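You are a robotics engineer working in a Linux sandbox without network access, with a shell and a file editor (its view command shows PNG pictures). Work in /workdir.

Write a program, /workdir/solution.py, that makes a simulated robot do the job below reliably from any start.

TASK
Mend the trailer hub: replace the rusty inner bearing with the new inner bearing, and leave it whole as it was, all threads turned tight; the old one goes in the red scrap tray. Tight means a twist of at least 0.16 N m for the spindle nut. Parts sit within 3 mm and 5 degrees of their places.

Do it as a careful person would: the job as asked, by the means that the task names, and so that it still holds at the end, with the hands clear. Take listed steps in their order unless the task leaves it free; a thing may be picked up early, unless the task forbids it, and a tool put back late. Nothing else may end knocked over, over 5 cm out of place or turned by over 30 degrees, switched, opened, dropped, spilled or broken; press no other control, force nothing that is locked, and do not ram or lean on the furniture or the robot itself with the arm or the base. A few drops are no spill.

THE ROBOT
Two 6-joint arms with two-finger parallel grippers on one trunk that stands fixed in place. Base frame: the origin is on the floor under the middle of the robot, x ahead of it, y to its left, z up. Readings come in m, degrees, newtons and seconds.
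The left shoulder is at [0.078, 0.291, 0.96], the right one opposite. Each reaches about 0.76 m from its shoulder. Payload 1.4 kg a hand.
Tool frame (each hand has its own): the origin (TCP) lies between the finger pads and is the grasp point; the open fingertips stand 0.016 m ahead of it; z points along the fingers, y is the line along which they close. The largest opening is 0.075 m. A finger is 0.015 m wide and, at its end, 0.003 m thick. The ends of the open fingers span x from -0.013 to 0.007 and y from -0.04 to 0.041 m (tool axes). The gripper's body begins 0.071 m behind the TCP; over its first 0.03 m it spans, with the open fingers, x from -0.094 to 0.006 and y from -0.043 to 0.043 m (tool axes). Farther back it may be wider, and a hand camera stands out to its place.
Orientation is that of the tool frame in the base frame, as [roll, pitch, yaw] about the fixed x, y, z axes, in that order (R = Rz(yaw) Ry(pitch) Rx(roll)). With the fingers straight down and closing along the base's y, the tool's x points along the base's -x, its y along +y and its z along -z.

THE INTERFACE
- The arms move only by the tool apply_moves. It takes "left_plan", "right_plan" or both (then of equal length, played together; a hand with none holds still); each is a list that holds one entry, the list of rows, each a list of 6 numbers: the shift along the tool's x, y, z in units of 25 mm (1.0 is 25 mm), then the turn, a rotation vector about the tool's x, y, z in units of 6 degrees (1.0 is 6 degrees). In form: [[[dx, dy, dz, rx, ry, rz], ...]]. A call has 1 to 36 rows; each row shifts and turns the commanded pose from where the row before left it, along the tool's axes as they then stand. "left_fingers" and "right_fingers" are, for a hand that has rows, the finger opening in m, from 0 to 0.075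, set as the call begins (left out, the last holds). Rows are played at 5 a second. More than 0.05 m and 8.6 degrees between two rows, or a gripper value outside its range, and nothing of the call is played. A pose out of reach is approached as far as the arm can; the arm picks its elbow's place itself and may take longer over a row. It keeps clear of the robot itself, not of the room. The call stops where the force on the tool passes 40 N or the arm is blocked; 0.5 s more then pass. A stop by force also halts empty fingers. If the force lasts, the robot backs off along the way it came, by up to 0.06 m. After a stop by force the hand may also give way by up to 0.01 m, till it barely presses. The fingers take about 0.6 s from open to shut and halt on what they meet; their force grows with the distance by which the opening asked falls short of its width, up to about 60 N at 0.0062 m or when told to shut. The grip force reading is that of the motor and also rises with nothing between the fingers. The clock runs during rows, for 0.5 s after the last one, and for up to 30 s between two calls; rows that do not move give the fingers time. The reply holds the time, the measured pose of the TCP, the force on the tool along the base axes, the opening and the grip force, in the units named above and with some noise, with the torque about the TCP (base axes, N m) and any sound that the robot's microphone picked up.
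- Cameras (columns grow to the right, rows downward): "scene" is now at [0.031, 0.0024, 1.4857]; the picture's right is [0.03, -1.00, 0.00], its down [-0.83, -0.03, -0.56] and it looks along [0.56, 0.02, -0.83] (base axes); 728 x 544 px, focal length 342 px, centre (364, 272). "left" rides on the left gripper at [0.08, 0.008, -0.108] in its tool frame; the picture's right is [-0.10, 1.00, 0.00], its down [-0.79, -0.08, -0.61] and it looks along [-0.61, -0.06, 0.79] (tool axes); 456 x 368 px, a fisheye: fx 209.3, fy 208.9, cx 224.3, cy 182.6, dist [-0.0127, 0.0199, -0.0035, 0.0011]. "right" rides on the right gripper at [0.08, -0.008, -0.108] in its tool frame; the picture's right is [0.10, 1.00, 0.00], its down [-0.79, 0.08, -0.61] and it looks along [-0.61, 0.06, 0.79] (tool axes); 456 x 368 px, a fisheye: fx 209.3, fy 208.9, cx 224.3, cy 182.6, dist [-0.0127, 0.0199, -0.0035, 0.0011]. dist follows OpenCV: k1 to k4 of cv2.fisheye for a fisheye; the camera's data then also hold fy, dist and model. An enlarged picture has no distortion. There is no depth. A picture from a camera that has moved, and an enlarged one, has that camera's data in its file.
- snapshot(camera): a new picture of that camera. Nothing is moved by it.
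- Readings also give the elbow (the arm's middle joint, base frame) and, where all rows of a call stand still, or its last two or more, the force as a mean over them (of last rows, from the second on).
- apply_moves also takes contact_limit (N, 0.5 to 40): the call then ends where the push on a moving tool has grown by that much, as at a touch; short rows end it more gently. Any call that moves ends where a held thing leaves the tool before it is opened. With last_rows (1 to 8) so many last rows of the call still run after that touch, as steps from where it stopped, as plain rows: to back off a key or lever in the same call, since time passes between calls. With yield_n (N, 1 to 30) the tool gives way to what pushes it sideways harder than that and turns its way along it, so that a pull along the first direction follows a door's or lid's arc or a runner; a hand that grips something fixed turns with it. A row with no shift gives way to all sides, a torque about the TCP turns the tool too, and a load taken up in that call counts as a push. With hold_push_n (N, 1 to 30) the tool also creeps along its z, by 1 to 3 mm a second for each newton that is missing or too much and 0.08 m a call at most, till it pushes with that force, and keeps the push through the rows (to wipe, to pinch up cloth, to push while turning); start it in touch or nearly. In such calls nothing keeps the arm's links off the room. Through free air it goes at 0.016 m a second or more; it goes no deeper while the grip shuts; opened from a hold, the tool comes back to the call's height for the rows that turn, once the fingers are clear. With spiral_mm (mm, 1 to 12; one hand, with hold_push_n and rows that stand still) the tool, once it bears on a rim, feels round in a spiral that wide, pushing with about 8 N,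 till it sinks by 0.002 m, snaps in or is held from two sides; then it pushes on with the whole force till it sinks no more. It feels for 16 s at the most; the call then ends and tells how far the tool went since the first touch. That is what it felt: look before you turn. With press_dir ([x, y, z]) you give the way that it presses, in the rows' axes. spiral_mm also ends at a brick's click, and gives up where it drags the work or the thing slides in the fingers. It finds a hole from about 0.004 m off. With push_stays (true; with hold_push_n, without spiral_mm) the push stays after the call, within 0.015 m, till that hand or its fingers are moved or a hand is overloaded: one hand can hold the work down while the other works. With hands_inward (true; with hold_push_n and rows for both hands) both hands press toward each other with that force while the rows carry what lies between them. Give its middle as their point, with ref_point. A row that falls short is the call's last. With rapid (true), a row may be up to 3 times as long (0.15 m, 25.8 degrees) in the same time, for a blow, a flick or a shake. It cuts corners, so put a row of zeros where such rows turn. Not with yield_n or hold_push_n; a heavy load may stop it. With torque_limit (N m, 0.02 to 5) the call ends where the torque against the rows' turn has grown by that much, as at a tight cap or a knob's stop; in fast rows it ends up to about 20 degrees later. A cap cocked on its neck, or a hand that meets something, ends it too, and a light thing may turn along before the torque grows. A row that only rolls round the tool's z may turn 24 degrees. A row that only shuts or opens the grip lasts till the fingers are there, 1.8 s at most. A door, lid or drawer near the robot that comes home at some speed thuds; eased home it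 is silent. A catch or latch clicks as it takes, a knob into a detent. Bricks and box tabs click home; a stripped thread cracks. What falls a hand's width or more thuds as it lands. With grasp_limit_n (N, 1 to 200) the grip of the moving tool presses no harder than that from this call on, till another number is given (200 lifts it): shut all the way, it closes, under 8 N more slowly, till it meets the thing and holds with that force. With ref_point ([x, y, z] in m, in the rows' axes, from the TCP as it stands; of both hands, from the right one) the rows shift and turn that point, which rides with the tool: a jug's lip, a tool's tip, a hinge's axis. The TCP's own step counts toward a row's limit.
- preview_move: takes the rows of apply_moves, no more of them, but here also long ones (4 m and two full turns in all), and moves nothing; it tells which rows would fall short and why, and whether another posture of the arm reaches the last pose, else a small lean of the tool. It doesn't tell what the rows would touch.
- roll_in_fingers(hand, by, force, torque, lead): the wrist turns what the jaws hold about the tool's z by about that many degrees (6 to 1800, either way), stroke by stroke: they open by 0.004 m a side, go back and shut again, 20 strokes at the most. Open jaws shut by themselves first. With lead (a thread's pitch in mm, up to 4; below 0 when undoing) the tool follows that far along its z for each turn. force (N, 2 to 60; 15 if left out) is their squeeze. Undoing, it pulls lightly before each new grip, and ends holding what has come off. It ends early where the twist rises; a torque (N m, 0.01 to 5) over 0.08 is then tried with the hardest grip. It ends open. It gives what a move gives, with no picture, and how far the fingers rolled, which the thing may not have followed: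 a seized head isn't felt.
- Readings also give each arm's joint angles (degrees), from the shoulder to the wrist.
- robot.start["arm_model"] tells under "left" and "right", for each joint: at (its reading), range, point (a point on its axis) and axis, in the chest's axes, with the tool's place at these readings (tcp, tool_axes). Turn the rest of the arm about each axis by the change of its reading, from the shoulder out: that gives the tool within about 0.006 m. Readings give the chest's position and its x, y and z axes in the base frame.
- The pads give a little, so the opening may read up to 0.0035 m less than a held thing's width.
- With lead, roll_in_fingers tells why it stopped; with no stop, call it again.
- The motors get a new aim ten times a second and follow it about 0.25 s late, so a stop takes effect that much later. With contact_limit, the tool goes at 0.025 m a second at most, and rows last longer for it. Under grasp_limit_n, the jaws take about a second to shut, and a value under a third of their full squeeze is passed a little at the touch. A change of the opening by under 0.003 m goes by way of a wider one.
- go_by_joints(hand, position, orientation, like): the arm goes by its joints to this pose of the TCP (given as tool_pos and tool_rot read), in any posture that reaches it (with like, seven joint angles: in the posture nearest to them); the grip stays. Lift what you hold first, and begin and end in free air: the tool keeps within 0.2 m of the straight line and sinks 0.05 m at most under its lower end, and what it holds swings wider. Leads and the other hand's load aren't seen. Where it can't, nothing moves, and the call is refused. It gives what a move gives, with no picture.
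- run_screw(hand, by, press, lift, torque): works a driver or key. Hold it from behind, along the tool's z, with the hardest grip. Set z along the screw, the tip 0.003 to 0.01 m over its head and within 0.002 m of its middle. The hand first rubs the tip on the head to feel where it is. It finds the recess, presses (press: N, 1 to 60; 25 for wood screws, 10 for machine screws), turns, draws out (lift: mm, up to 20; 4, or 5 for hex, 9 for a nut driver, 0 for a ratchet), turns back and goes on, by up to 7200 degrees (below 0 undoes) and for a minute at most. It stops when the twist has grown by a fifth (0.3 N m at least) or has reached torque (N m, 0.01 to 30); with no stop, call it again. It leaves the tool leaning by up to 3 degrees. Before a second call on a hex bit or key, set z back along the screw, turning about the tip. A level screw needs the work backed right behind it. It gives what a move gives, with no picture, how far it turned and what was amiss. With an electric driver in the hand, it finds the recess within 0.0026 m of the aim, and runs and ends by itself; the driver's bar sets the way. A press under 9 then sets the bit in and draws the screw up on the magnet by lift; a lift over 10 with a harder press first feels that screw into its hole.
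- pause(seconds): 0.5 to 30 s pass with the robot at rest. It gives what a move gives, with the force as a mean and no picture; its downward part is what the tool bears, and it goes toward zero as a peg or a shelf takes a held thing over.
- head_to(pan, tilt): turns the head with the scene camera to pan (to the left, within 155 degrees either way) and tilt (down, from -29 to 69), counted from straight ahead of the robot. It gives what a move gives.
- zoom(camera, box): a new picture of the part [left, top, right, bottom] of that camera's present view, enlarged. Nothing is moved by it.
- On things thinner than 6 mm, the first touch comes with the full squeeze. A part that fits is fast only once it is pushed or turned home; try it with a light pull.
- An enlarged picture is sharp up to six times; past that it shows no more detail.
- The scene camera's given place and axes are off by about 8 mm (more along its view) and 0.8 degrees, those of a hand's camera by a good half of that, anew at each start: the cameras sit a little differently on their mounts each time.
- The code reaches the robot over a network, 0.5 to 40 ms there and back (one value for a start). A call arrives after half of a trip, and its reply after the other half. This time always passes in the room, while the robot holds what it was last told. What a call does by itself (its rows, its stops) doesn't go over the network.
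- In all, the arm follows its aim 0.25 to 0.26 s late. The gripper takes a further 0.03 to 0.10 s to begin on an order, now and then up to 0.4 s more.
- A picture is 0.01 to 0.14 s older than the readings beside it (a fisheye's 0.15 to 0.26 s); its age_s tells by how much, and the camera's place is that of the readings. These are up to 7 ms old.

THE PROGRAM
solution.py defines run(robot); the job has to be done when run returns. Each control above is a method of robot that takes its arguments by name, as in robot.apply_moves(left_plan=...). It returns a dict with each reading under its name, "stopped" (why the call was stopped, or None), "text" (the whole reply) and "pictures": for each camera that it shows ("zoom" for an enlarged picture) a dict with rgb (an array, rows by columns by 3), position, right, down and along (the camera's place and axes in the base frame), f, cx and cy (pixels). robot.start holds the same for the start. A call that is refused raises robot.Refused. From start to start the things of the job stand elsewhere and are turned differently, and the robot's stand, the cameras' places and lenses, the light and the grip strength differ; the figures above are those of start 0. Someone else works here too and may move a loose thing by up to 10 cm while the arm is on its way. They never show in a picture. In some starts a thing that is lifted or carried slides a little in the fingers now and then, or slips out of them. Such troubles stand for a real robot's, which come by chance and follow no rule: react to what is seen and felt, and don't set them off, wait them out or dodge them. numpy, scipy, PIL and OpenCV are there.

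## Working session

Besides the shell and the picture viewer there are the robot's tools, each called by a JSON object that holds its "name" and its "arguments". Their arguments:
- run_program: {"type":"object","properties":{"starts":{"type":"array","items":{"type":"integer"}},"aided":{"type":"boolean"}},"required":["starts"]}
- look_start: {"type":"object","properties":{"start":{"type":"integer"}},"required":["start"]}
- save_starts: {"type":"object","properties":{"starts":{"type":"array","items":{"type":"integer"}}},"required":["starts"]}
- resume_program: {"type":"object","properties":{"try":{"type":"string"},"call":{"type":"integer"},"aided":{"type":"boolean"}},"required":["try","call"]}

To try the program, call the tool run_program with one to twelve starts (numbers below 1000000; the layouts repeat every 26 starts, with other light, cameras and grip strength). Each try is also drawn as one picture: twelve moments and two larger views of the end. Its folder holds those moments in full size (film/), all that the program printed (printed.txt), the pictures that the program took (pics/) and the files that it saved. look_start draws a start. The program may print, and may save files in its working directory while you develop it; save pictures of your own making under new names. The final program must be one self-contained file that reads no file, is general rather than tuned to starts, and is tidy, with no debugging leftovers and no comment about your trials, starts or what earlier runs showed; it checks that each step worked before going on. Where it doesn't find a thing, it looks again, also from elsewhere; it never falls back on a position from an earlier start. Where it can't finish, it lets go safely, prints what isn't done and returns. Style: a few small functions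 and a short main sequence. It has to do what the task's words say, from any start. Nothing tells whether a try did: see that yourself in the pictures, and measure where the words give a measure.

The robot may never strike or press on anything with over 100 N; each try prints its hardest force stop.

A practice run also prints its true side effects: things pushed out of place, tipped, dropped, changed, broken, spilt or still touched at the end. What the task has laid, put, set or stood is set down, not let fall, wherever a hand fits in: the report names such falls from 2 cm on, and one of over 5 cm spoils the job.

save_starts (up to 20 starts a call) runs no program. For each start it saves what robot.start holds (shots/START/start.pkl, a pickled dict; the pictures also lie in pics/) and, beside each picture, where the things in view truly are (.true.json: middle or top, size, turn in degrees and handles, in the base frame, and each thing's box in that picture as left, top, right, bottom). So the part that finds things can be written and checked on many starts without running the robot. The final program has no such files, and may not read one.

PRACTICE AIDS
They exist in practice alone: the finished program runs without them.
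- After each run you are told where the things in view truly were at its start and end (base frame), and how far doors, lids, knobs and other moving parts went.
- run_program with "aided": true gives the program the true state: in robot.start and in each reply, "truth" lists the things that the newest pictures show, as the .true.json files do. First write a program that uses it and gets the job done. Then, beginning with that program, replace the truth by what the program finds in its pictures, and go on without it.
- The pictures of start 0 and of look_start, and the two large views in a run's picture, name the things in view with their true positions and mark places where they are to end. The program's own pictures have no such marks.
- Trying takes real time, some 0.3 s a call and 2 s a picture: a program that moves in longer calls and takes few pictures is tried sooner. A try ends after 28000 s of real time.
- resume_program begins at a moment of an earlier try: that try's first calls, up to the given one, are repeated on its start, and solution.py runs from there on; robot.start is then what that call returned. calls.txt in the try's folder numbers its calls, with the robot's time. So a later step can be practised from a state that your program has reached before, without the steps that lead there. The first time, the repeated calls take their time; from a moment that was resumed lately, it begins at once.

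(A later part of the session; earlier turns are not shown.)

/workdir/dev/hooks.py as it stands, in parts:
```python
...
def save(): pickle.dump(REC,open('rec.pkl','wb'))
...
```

{"name": "run_program", "arguments": {"starts": [1020,1021,1022,1023,1024,1025,1026,1027], "aided": false}}

```text
start 1020: the program ran to its end; ended at 763 s after 924 calls; force stops 0; side effects: none; picture: runs/057_start1020/film.png
truly, at the start (base frame, m): new inner bearing middle [0.496, -0.043, 0.758], turned 50.0 degrees; four stud aluminum hub middle [0.54, 0.115, 0.805], turned -90.0 degrees; tall dust cap middle [0.54, 0.115, 0.843], turned -90.0 degrees; scrap top [0.435, -0.175, 0.753], turned -90.0 degrees; red scrap tray middle [0.435, -0.175, 0.761], turned -90.0 degrees; hub job board middle [0.505, 0.115, 0.748], turned -90.0 degrees; spindle stand middle [0.54, 0.115, 0.805], turned -90.0 degrees
truly, at the end (base frame, m): four stud aluminum hub middle [0.54, 0.115, 0.805], turned -90.0 degrees; tall dust cap middle [0.54, 0.115, 0.843], turned -91.0 degrees; rusty inner bearing middle [0.435, -0.177, 0.762], turned -122.0 degrees; scrap top [0.435, -0.175, 0.753], turned -90.0 degrees; red scrap tray middle [0.435, -0.175, 0.761], turned -90.0 degrees
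the spindle nut slipped from the fingers
the nut lock is not where it should be

start 1021: the program ran to its end; ended at 805 s after 852 calls; force stops 0; side effects: none; picture: runs/057_start1021/film.png
truly, at the start (base frame, m): new inner bearing middle [0.607, 0.044, 0.758], turned 90.0 degrees; four stud aluminum hub middle [0.54, 0.165, 0.805], turned -90.0 degrees; tall dust cap middle [0.54, 0.165, 0.843], turned -90.0 degrees; scrap top [0.435, -0.125, 0.753], turned -90.0 degrees; red scrap tray middle [0.435, -0.125, 0.761], turned -90.0 degrees; hub job board middle [0.505, 0.165, 0.748], turned -90.0 degrees; spindle stand middle [0.54, 0.165, 0.805], turned -90.0 degrees
truly, at the end (base frame, m): four stud aluminum hub middle [0.54, 0.165, 0.805], turned -89.0 degrees; tall dust cap middle [0.54, 0.165, 0.843], turned -88.0 degrees; rusty inner bearing middle [0.437, -0.126, 0.762], turned -125.0 degrees; scrap top [0.435, -0.125, 0.753], turned -90.0 degrees; red scrap tray middle [0.435, -0.125, 0.761], turned -90.0 degrees
the new bearing is not where it should be
the dust cap slipped from the fingers

start 1022: the program ran to its end; ended at 699 s after 778 calls; force stops 0; side effects: none; picture: runs/057_start1022/film.png
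truly, at the start (base frame, m): new inner bearing middle [0.501, 0.012, 0.758], turned 78.0 degrees; four stud aluminum hub middle [0.49, 0.165, 0.805], turned -90.0 degrees; tall dust cap middle [0.49, 0.165, 0.843], turned -90.0 degrees; scrap top [0.376, -0.013, 0.753], turned -165.0 degrees; red scrap tray middle [0.376, -0.013, 0.761], turned -165.0 degrees; hub job board middle [0.455, 0.165, 0.748], turned -90.0 degrees; spindle stand middle [0.49, 0.165, 0.805], turned -90.0 degrees
truly, at the end (base frame, m): four stud aluminum hub middle [0.49, 0.165, 0.805], turned -90.0 degrees; tall dust cap middle [0.49, 0.165, 0.843], turned -89.0 degrees; rusty inner bearing middle [0.377, -0.014, 0.762], turned -118.0 degrees; scrap top [0.375, -0.014, 0.753], turned -165.0 degrees

start 1023: the program ran to its end; ended at 749 s after 893 calls; force stops 0; side effects: none; picture: runs/057_start1023/film.png
truly, at the start (base frame, m): new inner bearing middle [0.552, -0.034, 0.758], turned 123.0 degrees; four stud aluminum hub middle [0.49, 0.115, 0.805], turned -90.0 degrees; tall dust cap middle [0.49, 0.115, 0.843], turned -90.0 degrees; scrap top [0.385, -0.175, 0.753], turned -90.0 degrees; red scrap tray middle [0.385, -0.175, 0.761], turned -90.0 degrees; hub job board middle [0.455, 0.115, 0.748], turned -90.0 degrees; spindle stand middle [0.49, 0.115, 0.805], turned -90.0 degrees
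truly, at the end (base frame, m): four stud aluminum hub middle [0.49, 0.115, 0.805], turned -90.0 degrees; tall dust cap middle [0.49, 0.115, 0.843], turned -87.0 degrees; rusty inner bearing middle [0.388, -0.173, 0.762], turned -126.0 degrees; scrap top [0.384, -0.176, 0.753], turned -90.0 degrees; red scrap tray middle [0.384, -0.176, 0.761], turned -90.0 degrees
the dust cap slipped from the fingers
left arm: stopped in row 1 (left hand): the held thing left the tool; the commanded pose is now the measured one
the rusty bearing slipped from the fingers

start 1024: the program ran to its end; ended at 767 s after 834 calls; force stops 0; side effects: none; picture: runs/057_start1024/film.png
truly, at the start (base frame, m): new inner bearing middle [0.487, -0.089, 0.758], turned -177.0 degrees; four stud aluminum hub middle [0.49, 0.165, 0.805], turned -90.0 degrees; tall dust cap middle [0.49, 0.165, 0.843], turned -90.0 degrees; scrap top [0.385, -0.125, 0.753], turned -90.0 degrees; red scrap tray middle [0.385, -0.125, 0.761], turned -90.0 degrees; hub job board middle [0.455, 0.165, 0.748], turned -90.0 degrees; spindle stand middle [0.49, 0.165, 0.805], turned -90.0 degrees
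truly, at the end (base frame, m): four stud aluminum hub middle [0.49, 0.165, 0.805], turned -90.0 degrees; tall dust cap middle [0.49, 0.165, 0.843], turned -90.0 degrees; rusty inner bearing middle [0.384, -0.128, 0.762], turned -127.0 degrees; scrap top [0.382, -0.128, 0.753], turned -90.0 degrees; red scrap tray middle [0.382, -0.128, 0.761], turned -90.0 degrees
the hub slipped from the fingers
the hub is not where it should be

start 1025: the program ran to its end; ended at 719 s after 864 calls; force stops 0; side effects: none; picture: runs/057_start1025/film.png
truly, at the start (base frame, m): new inner bearing middle [0.579, -0.043, 0.758], turned -5.0 degrees; four stud aluminum hub middle [0.54, 0.165, 0.805], turned -90.0 degrees; tall dust cap middle [0.54, 0.165, 0.843], turned -90.0 degrees; scrap top [0.435, -0.125, 0.753], turned -90.0 degrees; red scrap tray middle [0.435, -0.125, 0.761], turned -90.0 degrees; hub job board middle [0.505, 0.165, 0.748], turned -90.0 degrees; spindle stand middle [0.54, 0.165, 0.805], turned -90.0 degrees
truly, at the end (base frame, m): four stud aluminum hub middle [0.541, 0.165, 0.805], turned -90.0 degrees; tall dust cap middle [0.541, 0.165, 0.843], turned -90.0 degrees; rusty inner bearing middle [0.436, -0.127, 0.762], turned -124.0 degrees; scrap top [0.435, -0.125, 0.753], turned -90.0 degrees; red scrap tray middle [0.435, -0.125, 0.761], turned -90.0 degrees
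truly, parts that move: window handle turns from 0 (shut) to 90 (open) degrees: 0 at the start, 0 to 0 on the way, 0 at the end

start 1026: the program ran to its end; ended at 777 s after 851 calls; force stops 0; side effects: none; picture: runs/057_start1026/film.png
truly, at the start (base frame, m): new inner bearing middle [0.511, 0.049, 0.758], turned -101.0 degrees; four stud aluminum hub middle [0.54, 0.165, 0.805], turned -90.0 degrees; tall dust cap middle [0.54, 0.165, 0.843], turned -90.0 degrees; scrap top [0.435, -0.125, 0.753], turned -90.0 degrees; red scrap tray middle [0.435, -0.125, 0.761], turned -90.0 degrees; hub job board middle [0.505, 0.165, 0.748], turned -90.0 degrees; spindle stand middle [0.54, 0.165, 0.805], turned -90.0 degrees
truly, at the end (base frame, m): four stud aluminum hub middle [0.539, 0.166, 0.805], turned -89.0 degrees; tall dust cap middle [0.539, 0.166, 0.843], turned -89.0 degrees; rusty inner bearing middle [0.437, -0.123, 0.762], turned -124.0 degrees; scrap top [0.436, -0.125, 0.753], turned -90.0 degrees; red scrap tray middle [0.436, -0.125, 0.761], turned -90.0 degrees
truly, parts that move: window handle turns from 0 (shut) to 90 (open) degrees: 0 at the start, 0 to 0 on the way, 0 at the end
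the rusty bearing slipped from the fingers
the new bearing slipped from the fingers

start 1027: the program ran to its end; ended at 707 s after 784 calls; force stops 0; side effects: none; picture: runs/057_start1027/film.png
truly, at the start (base frame, m): new inner bearing middle [0.58, 0.045, 0.758], turned 7.0 degrees; four stud aluminum hub middle [0.49, 0.165, 0.805], turned -90.0 degrees; tall dust cap middle [0.49, 0.165, 0.843], turned -90.0 degrees; scrap top [0.385, -0.125, 0.753], turned -90.0 degrees; red scrap tray middle [0.385, -0.125, 0.761], turned -90.0 degrees
truly, at the end (base frame, m): four stud aluminum hub middle [0.49, 0.165, 0.805], turned -89.0 degrees; tall dust cap middle [0.49, 0.165, 0.843], turned -88.0 degrees; rusty inner bearing middle [0.386, -0.124, 0.762], turned -127.0 degrees; scrap top [0.385, -0.125, 0.753], turned -90.0 degrees; red scrap tray middle [0.385, -0.125, 0.761], turned -90.0 degrees; hub job board middle [0.455, 0.165, 0.748], turned -90.0 degrees
```

```bash
cd /workdir
for d in runs/055_* runs/056_* runs/057_*; do cmp -s solution.py $d/solution.py && s=same || s=DIFF; echo "$d $s: $(tr '\n' ';' < $d/printed.txt)"; done
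python3 - <<'E'
from PIL import Image, ImageDraw
import glob
ds=sorted(glob.glob('runs/057_*'))
W,H=640,400
out=Image.new('RGB',(W*3,H*3))
for i,d in enumerate(ds):
    im=Image.open(d+'/film.png').crop((0,600,640,1000))
    ImageDraw.Draw(im).text((4,4),d[-4:],fill=(255,255,255))
    out.paste(im,((i%3)*W,(i//3)*H))
out.save('dev/ends_057.png')
E
```

```text
runs/055_start1009 same: 
runs/055_start1010 same: 
runs/055_start1011 same: the hub slipped from the fingers;
runs/055_start1012 same: 
runs/055_start1013 same: 
runs/056_start1014 same: 
runs/056_start1015 same: the new bearing is not where it should be;
runs/056_start1016 same: 
runs/056_start1017 same: 
runs/056_start1018 same: 
runs/056_start1019 same: the dust cap is not where it should be;
runs/057_start1020 same: the spindle nut slipped from the fingers;the nut lock is not where it should be;
runs/057_start1021 same: the new bearing is not where it should be;the dust cap slipped from the fingers;
runs/057_start1022 same: 
runs/057_start1023 same: the dust cap slipped from the fingers;left arm: stopped in row 1 (left hand): the held thing left the tool; the commanded pose is now the measured one;the rusty bearing slipped from the fingers;
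runs/057_start1024 same: the hub slipped from the fingers;the hub is not where it should be;
runs/057_start1025 same: 
runs/057_start1026 same: the rusty bearing slipped from the fingers;the new bearing slipped from the fingers;
runs/057_start1027 same: 
```

View /workdir/dev/ends_057.png

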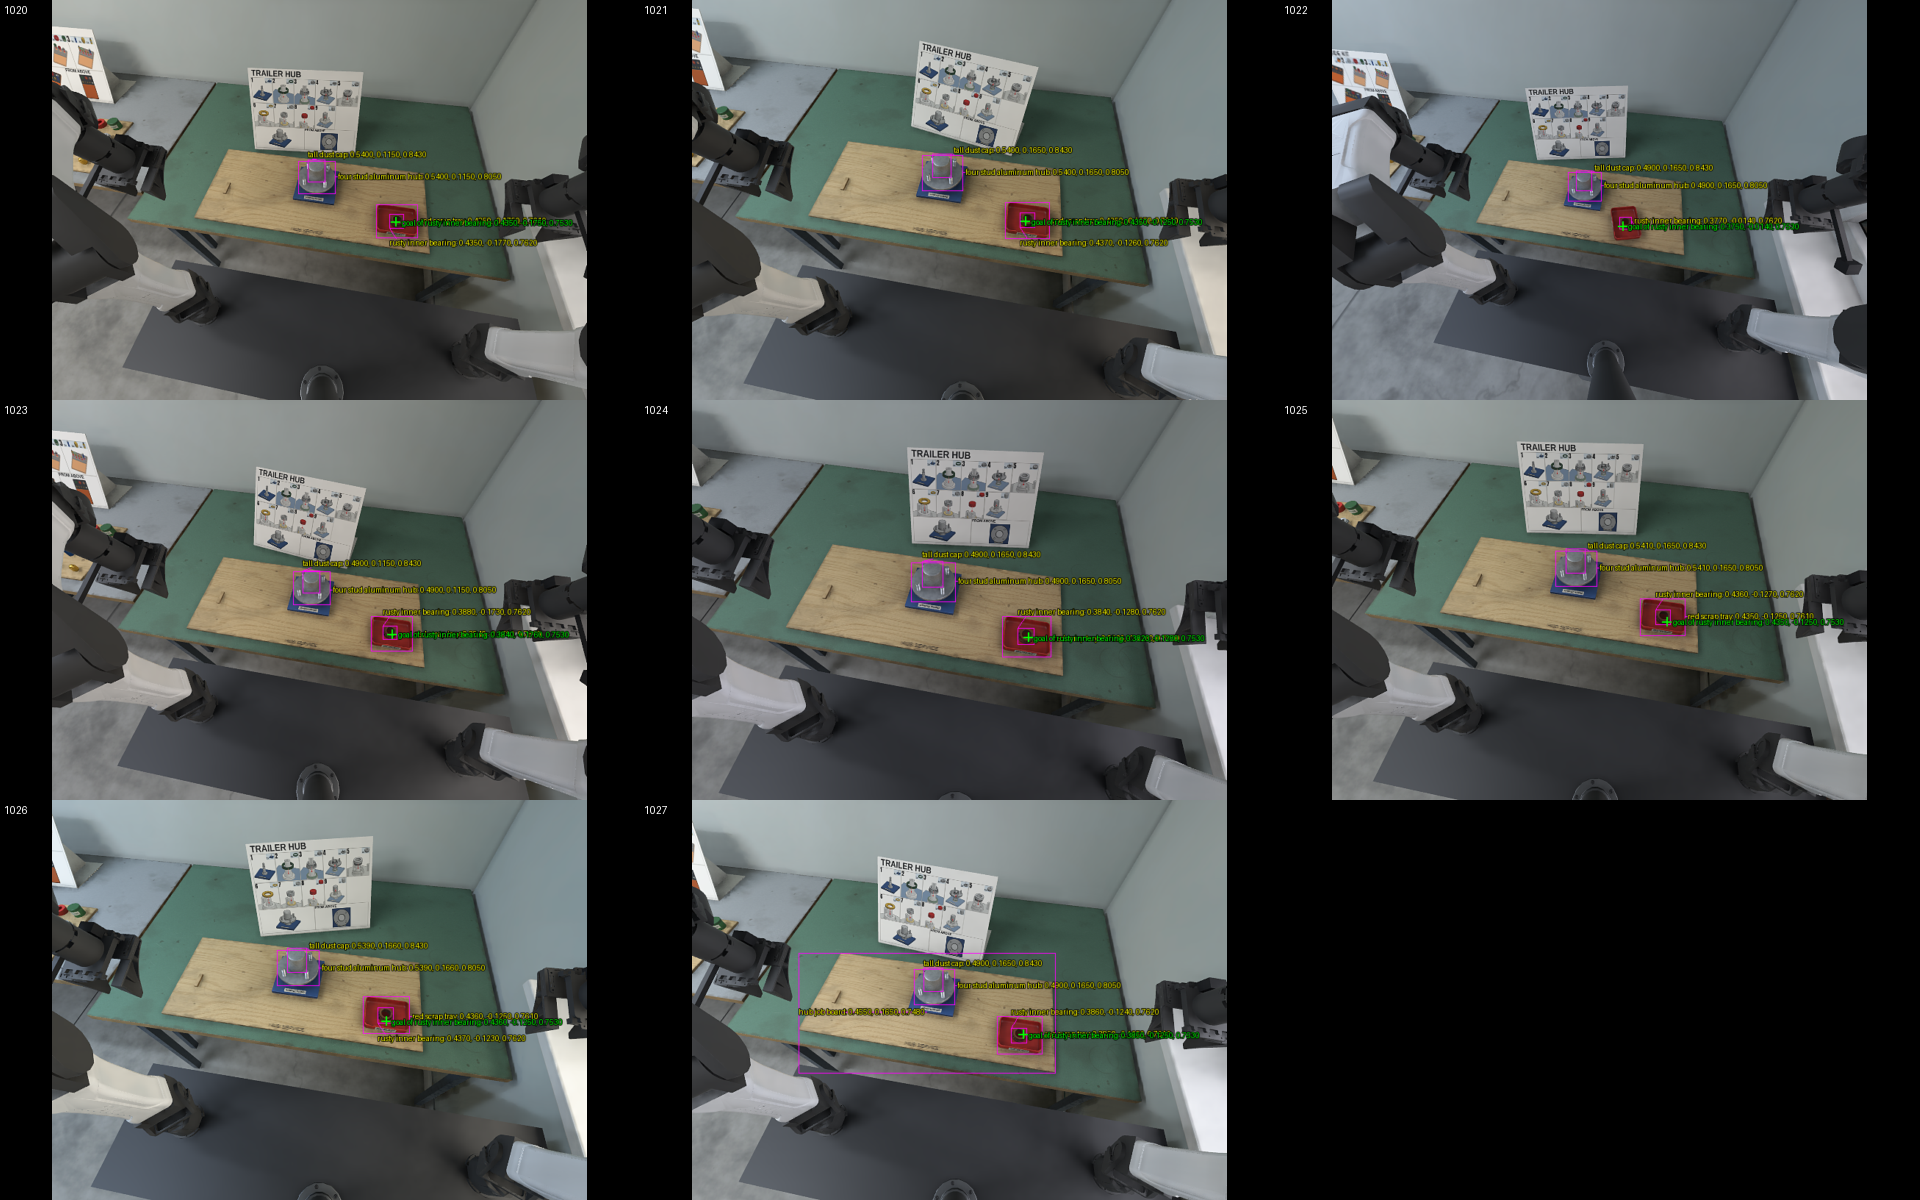

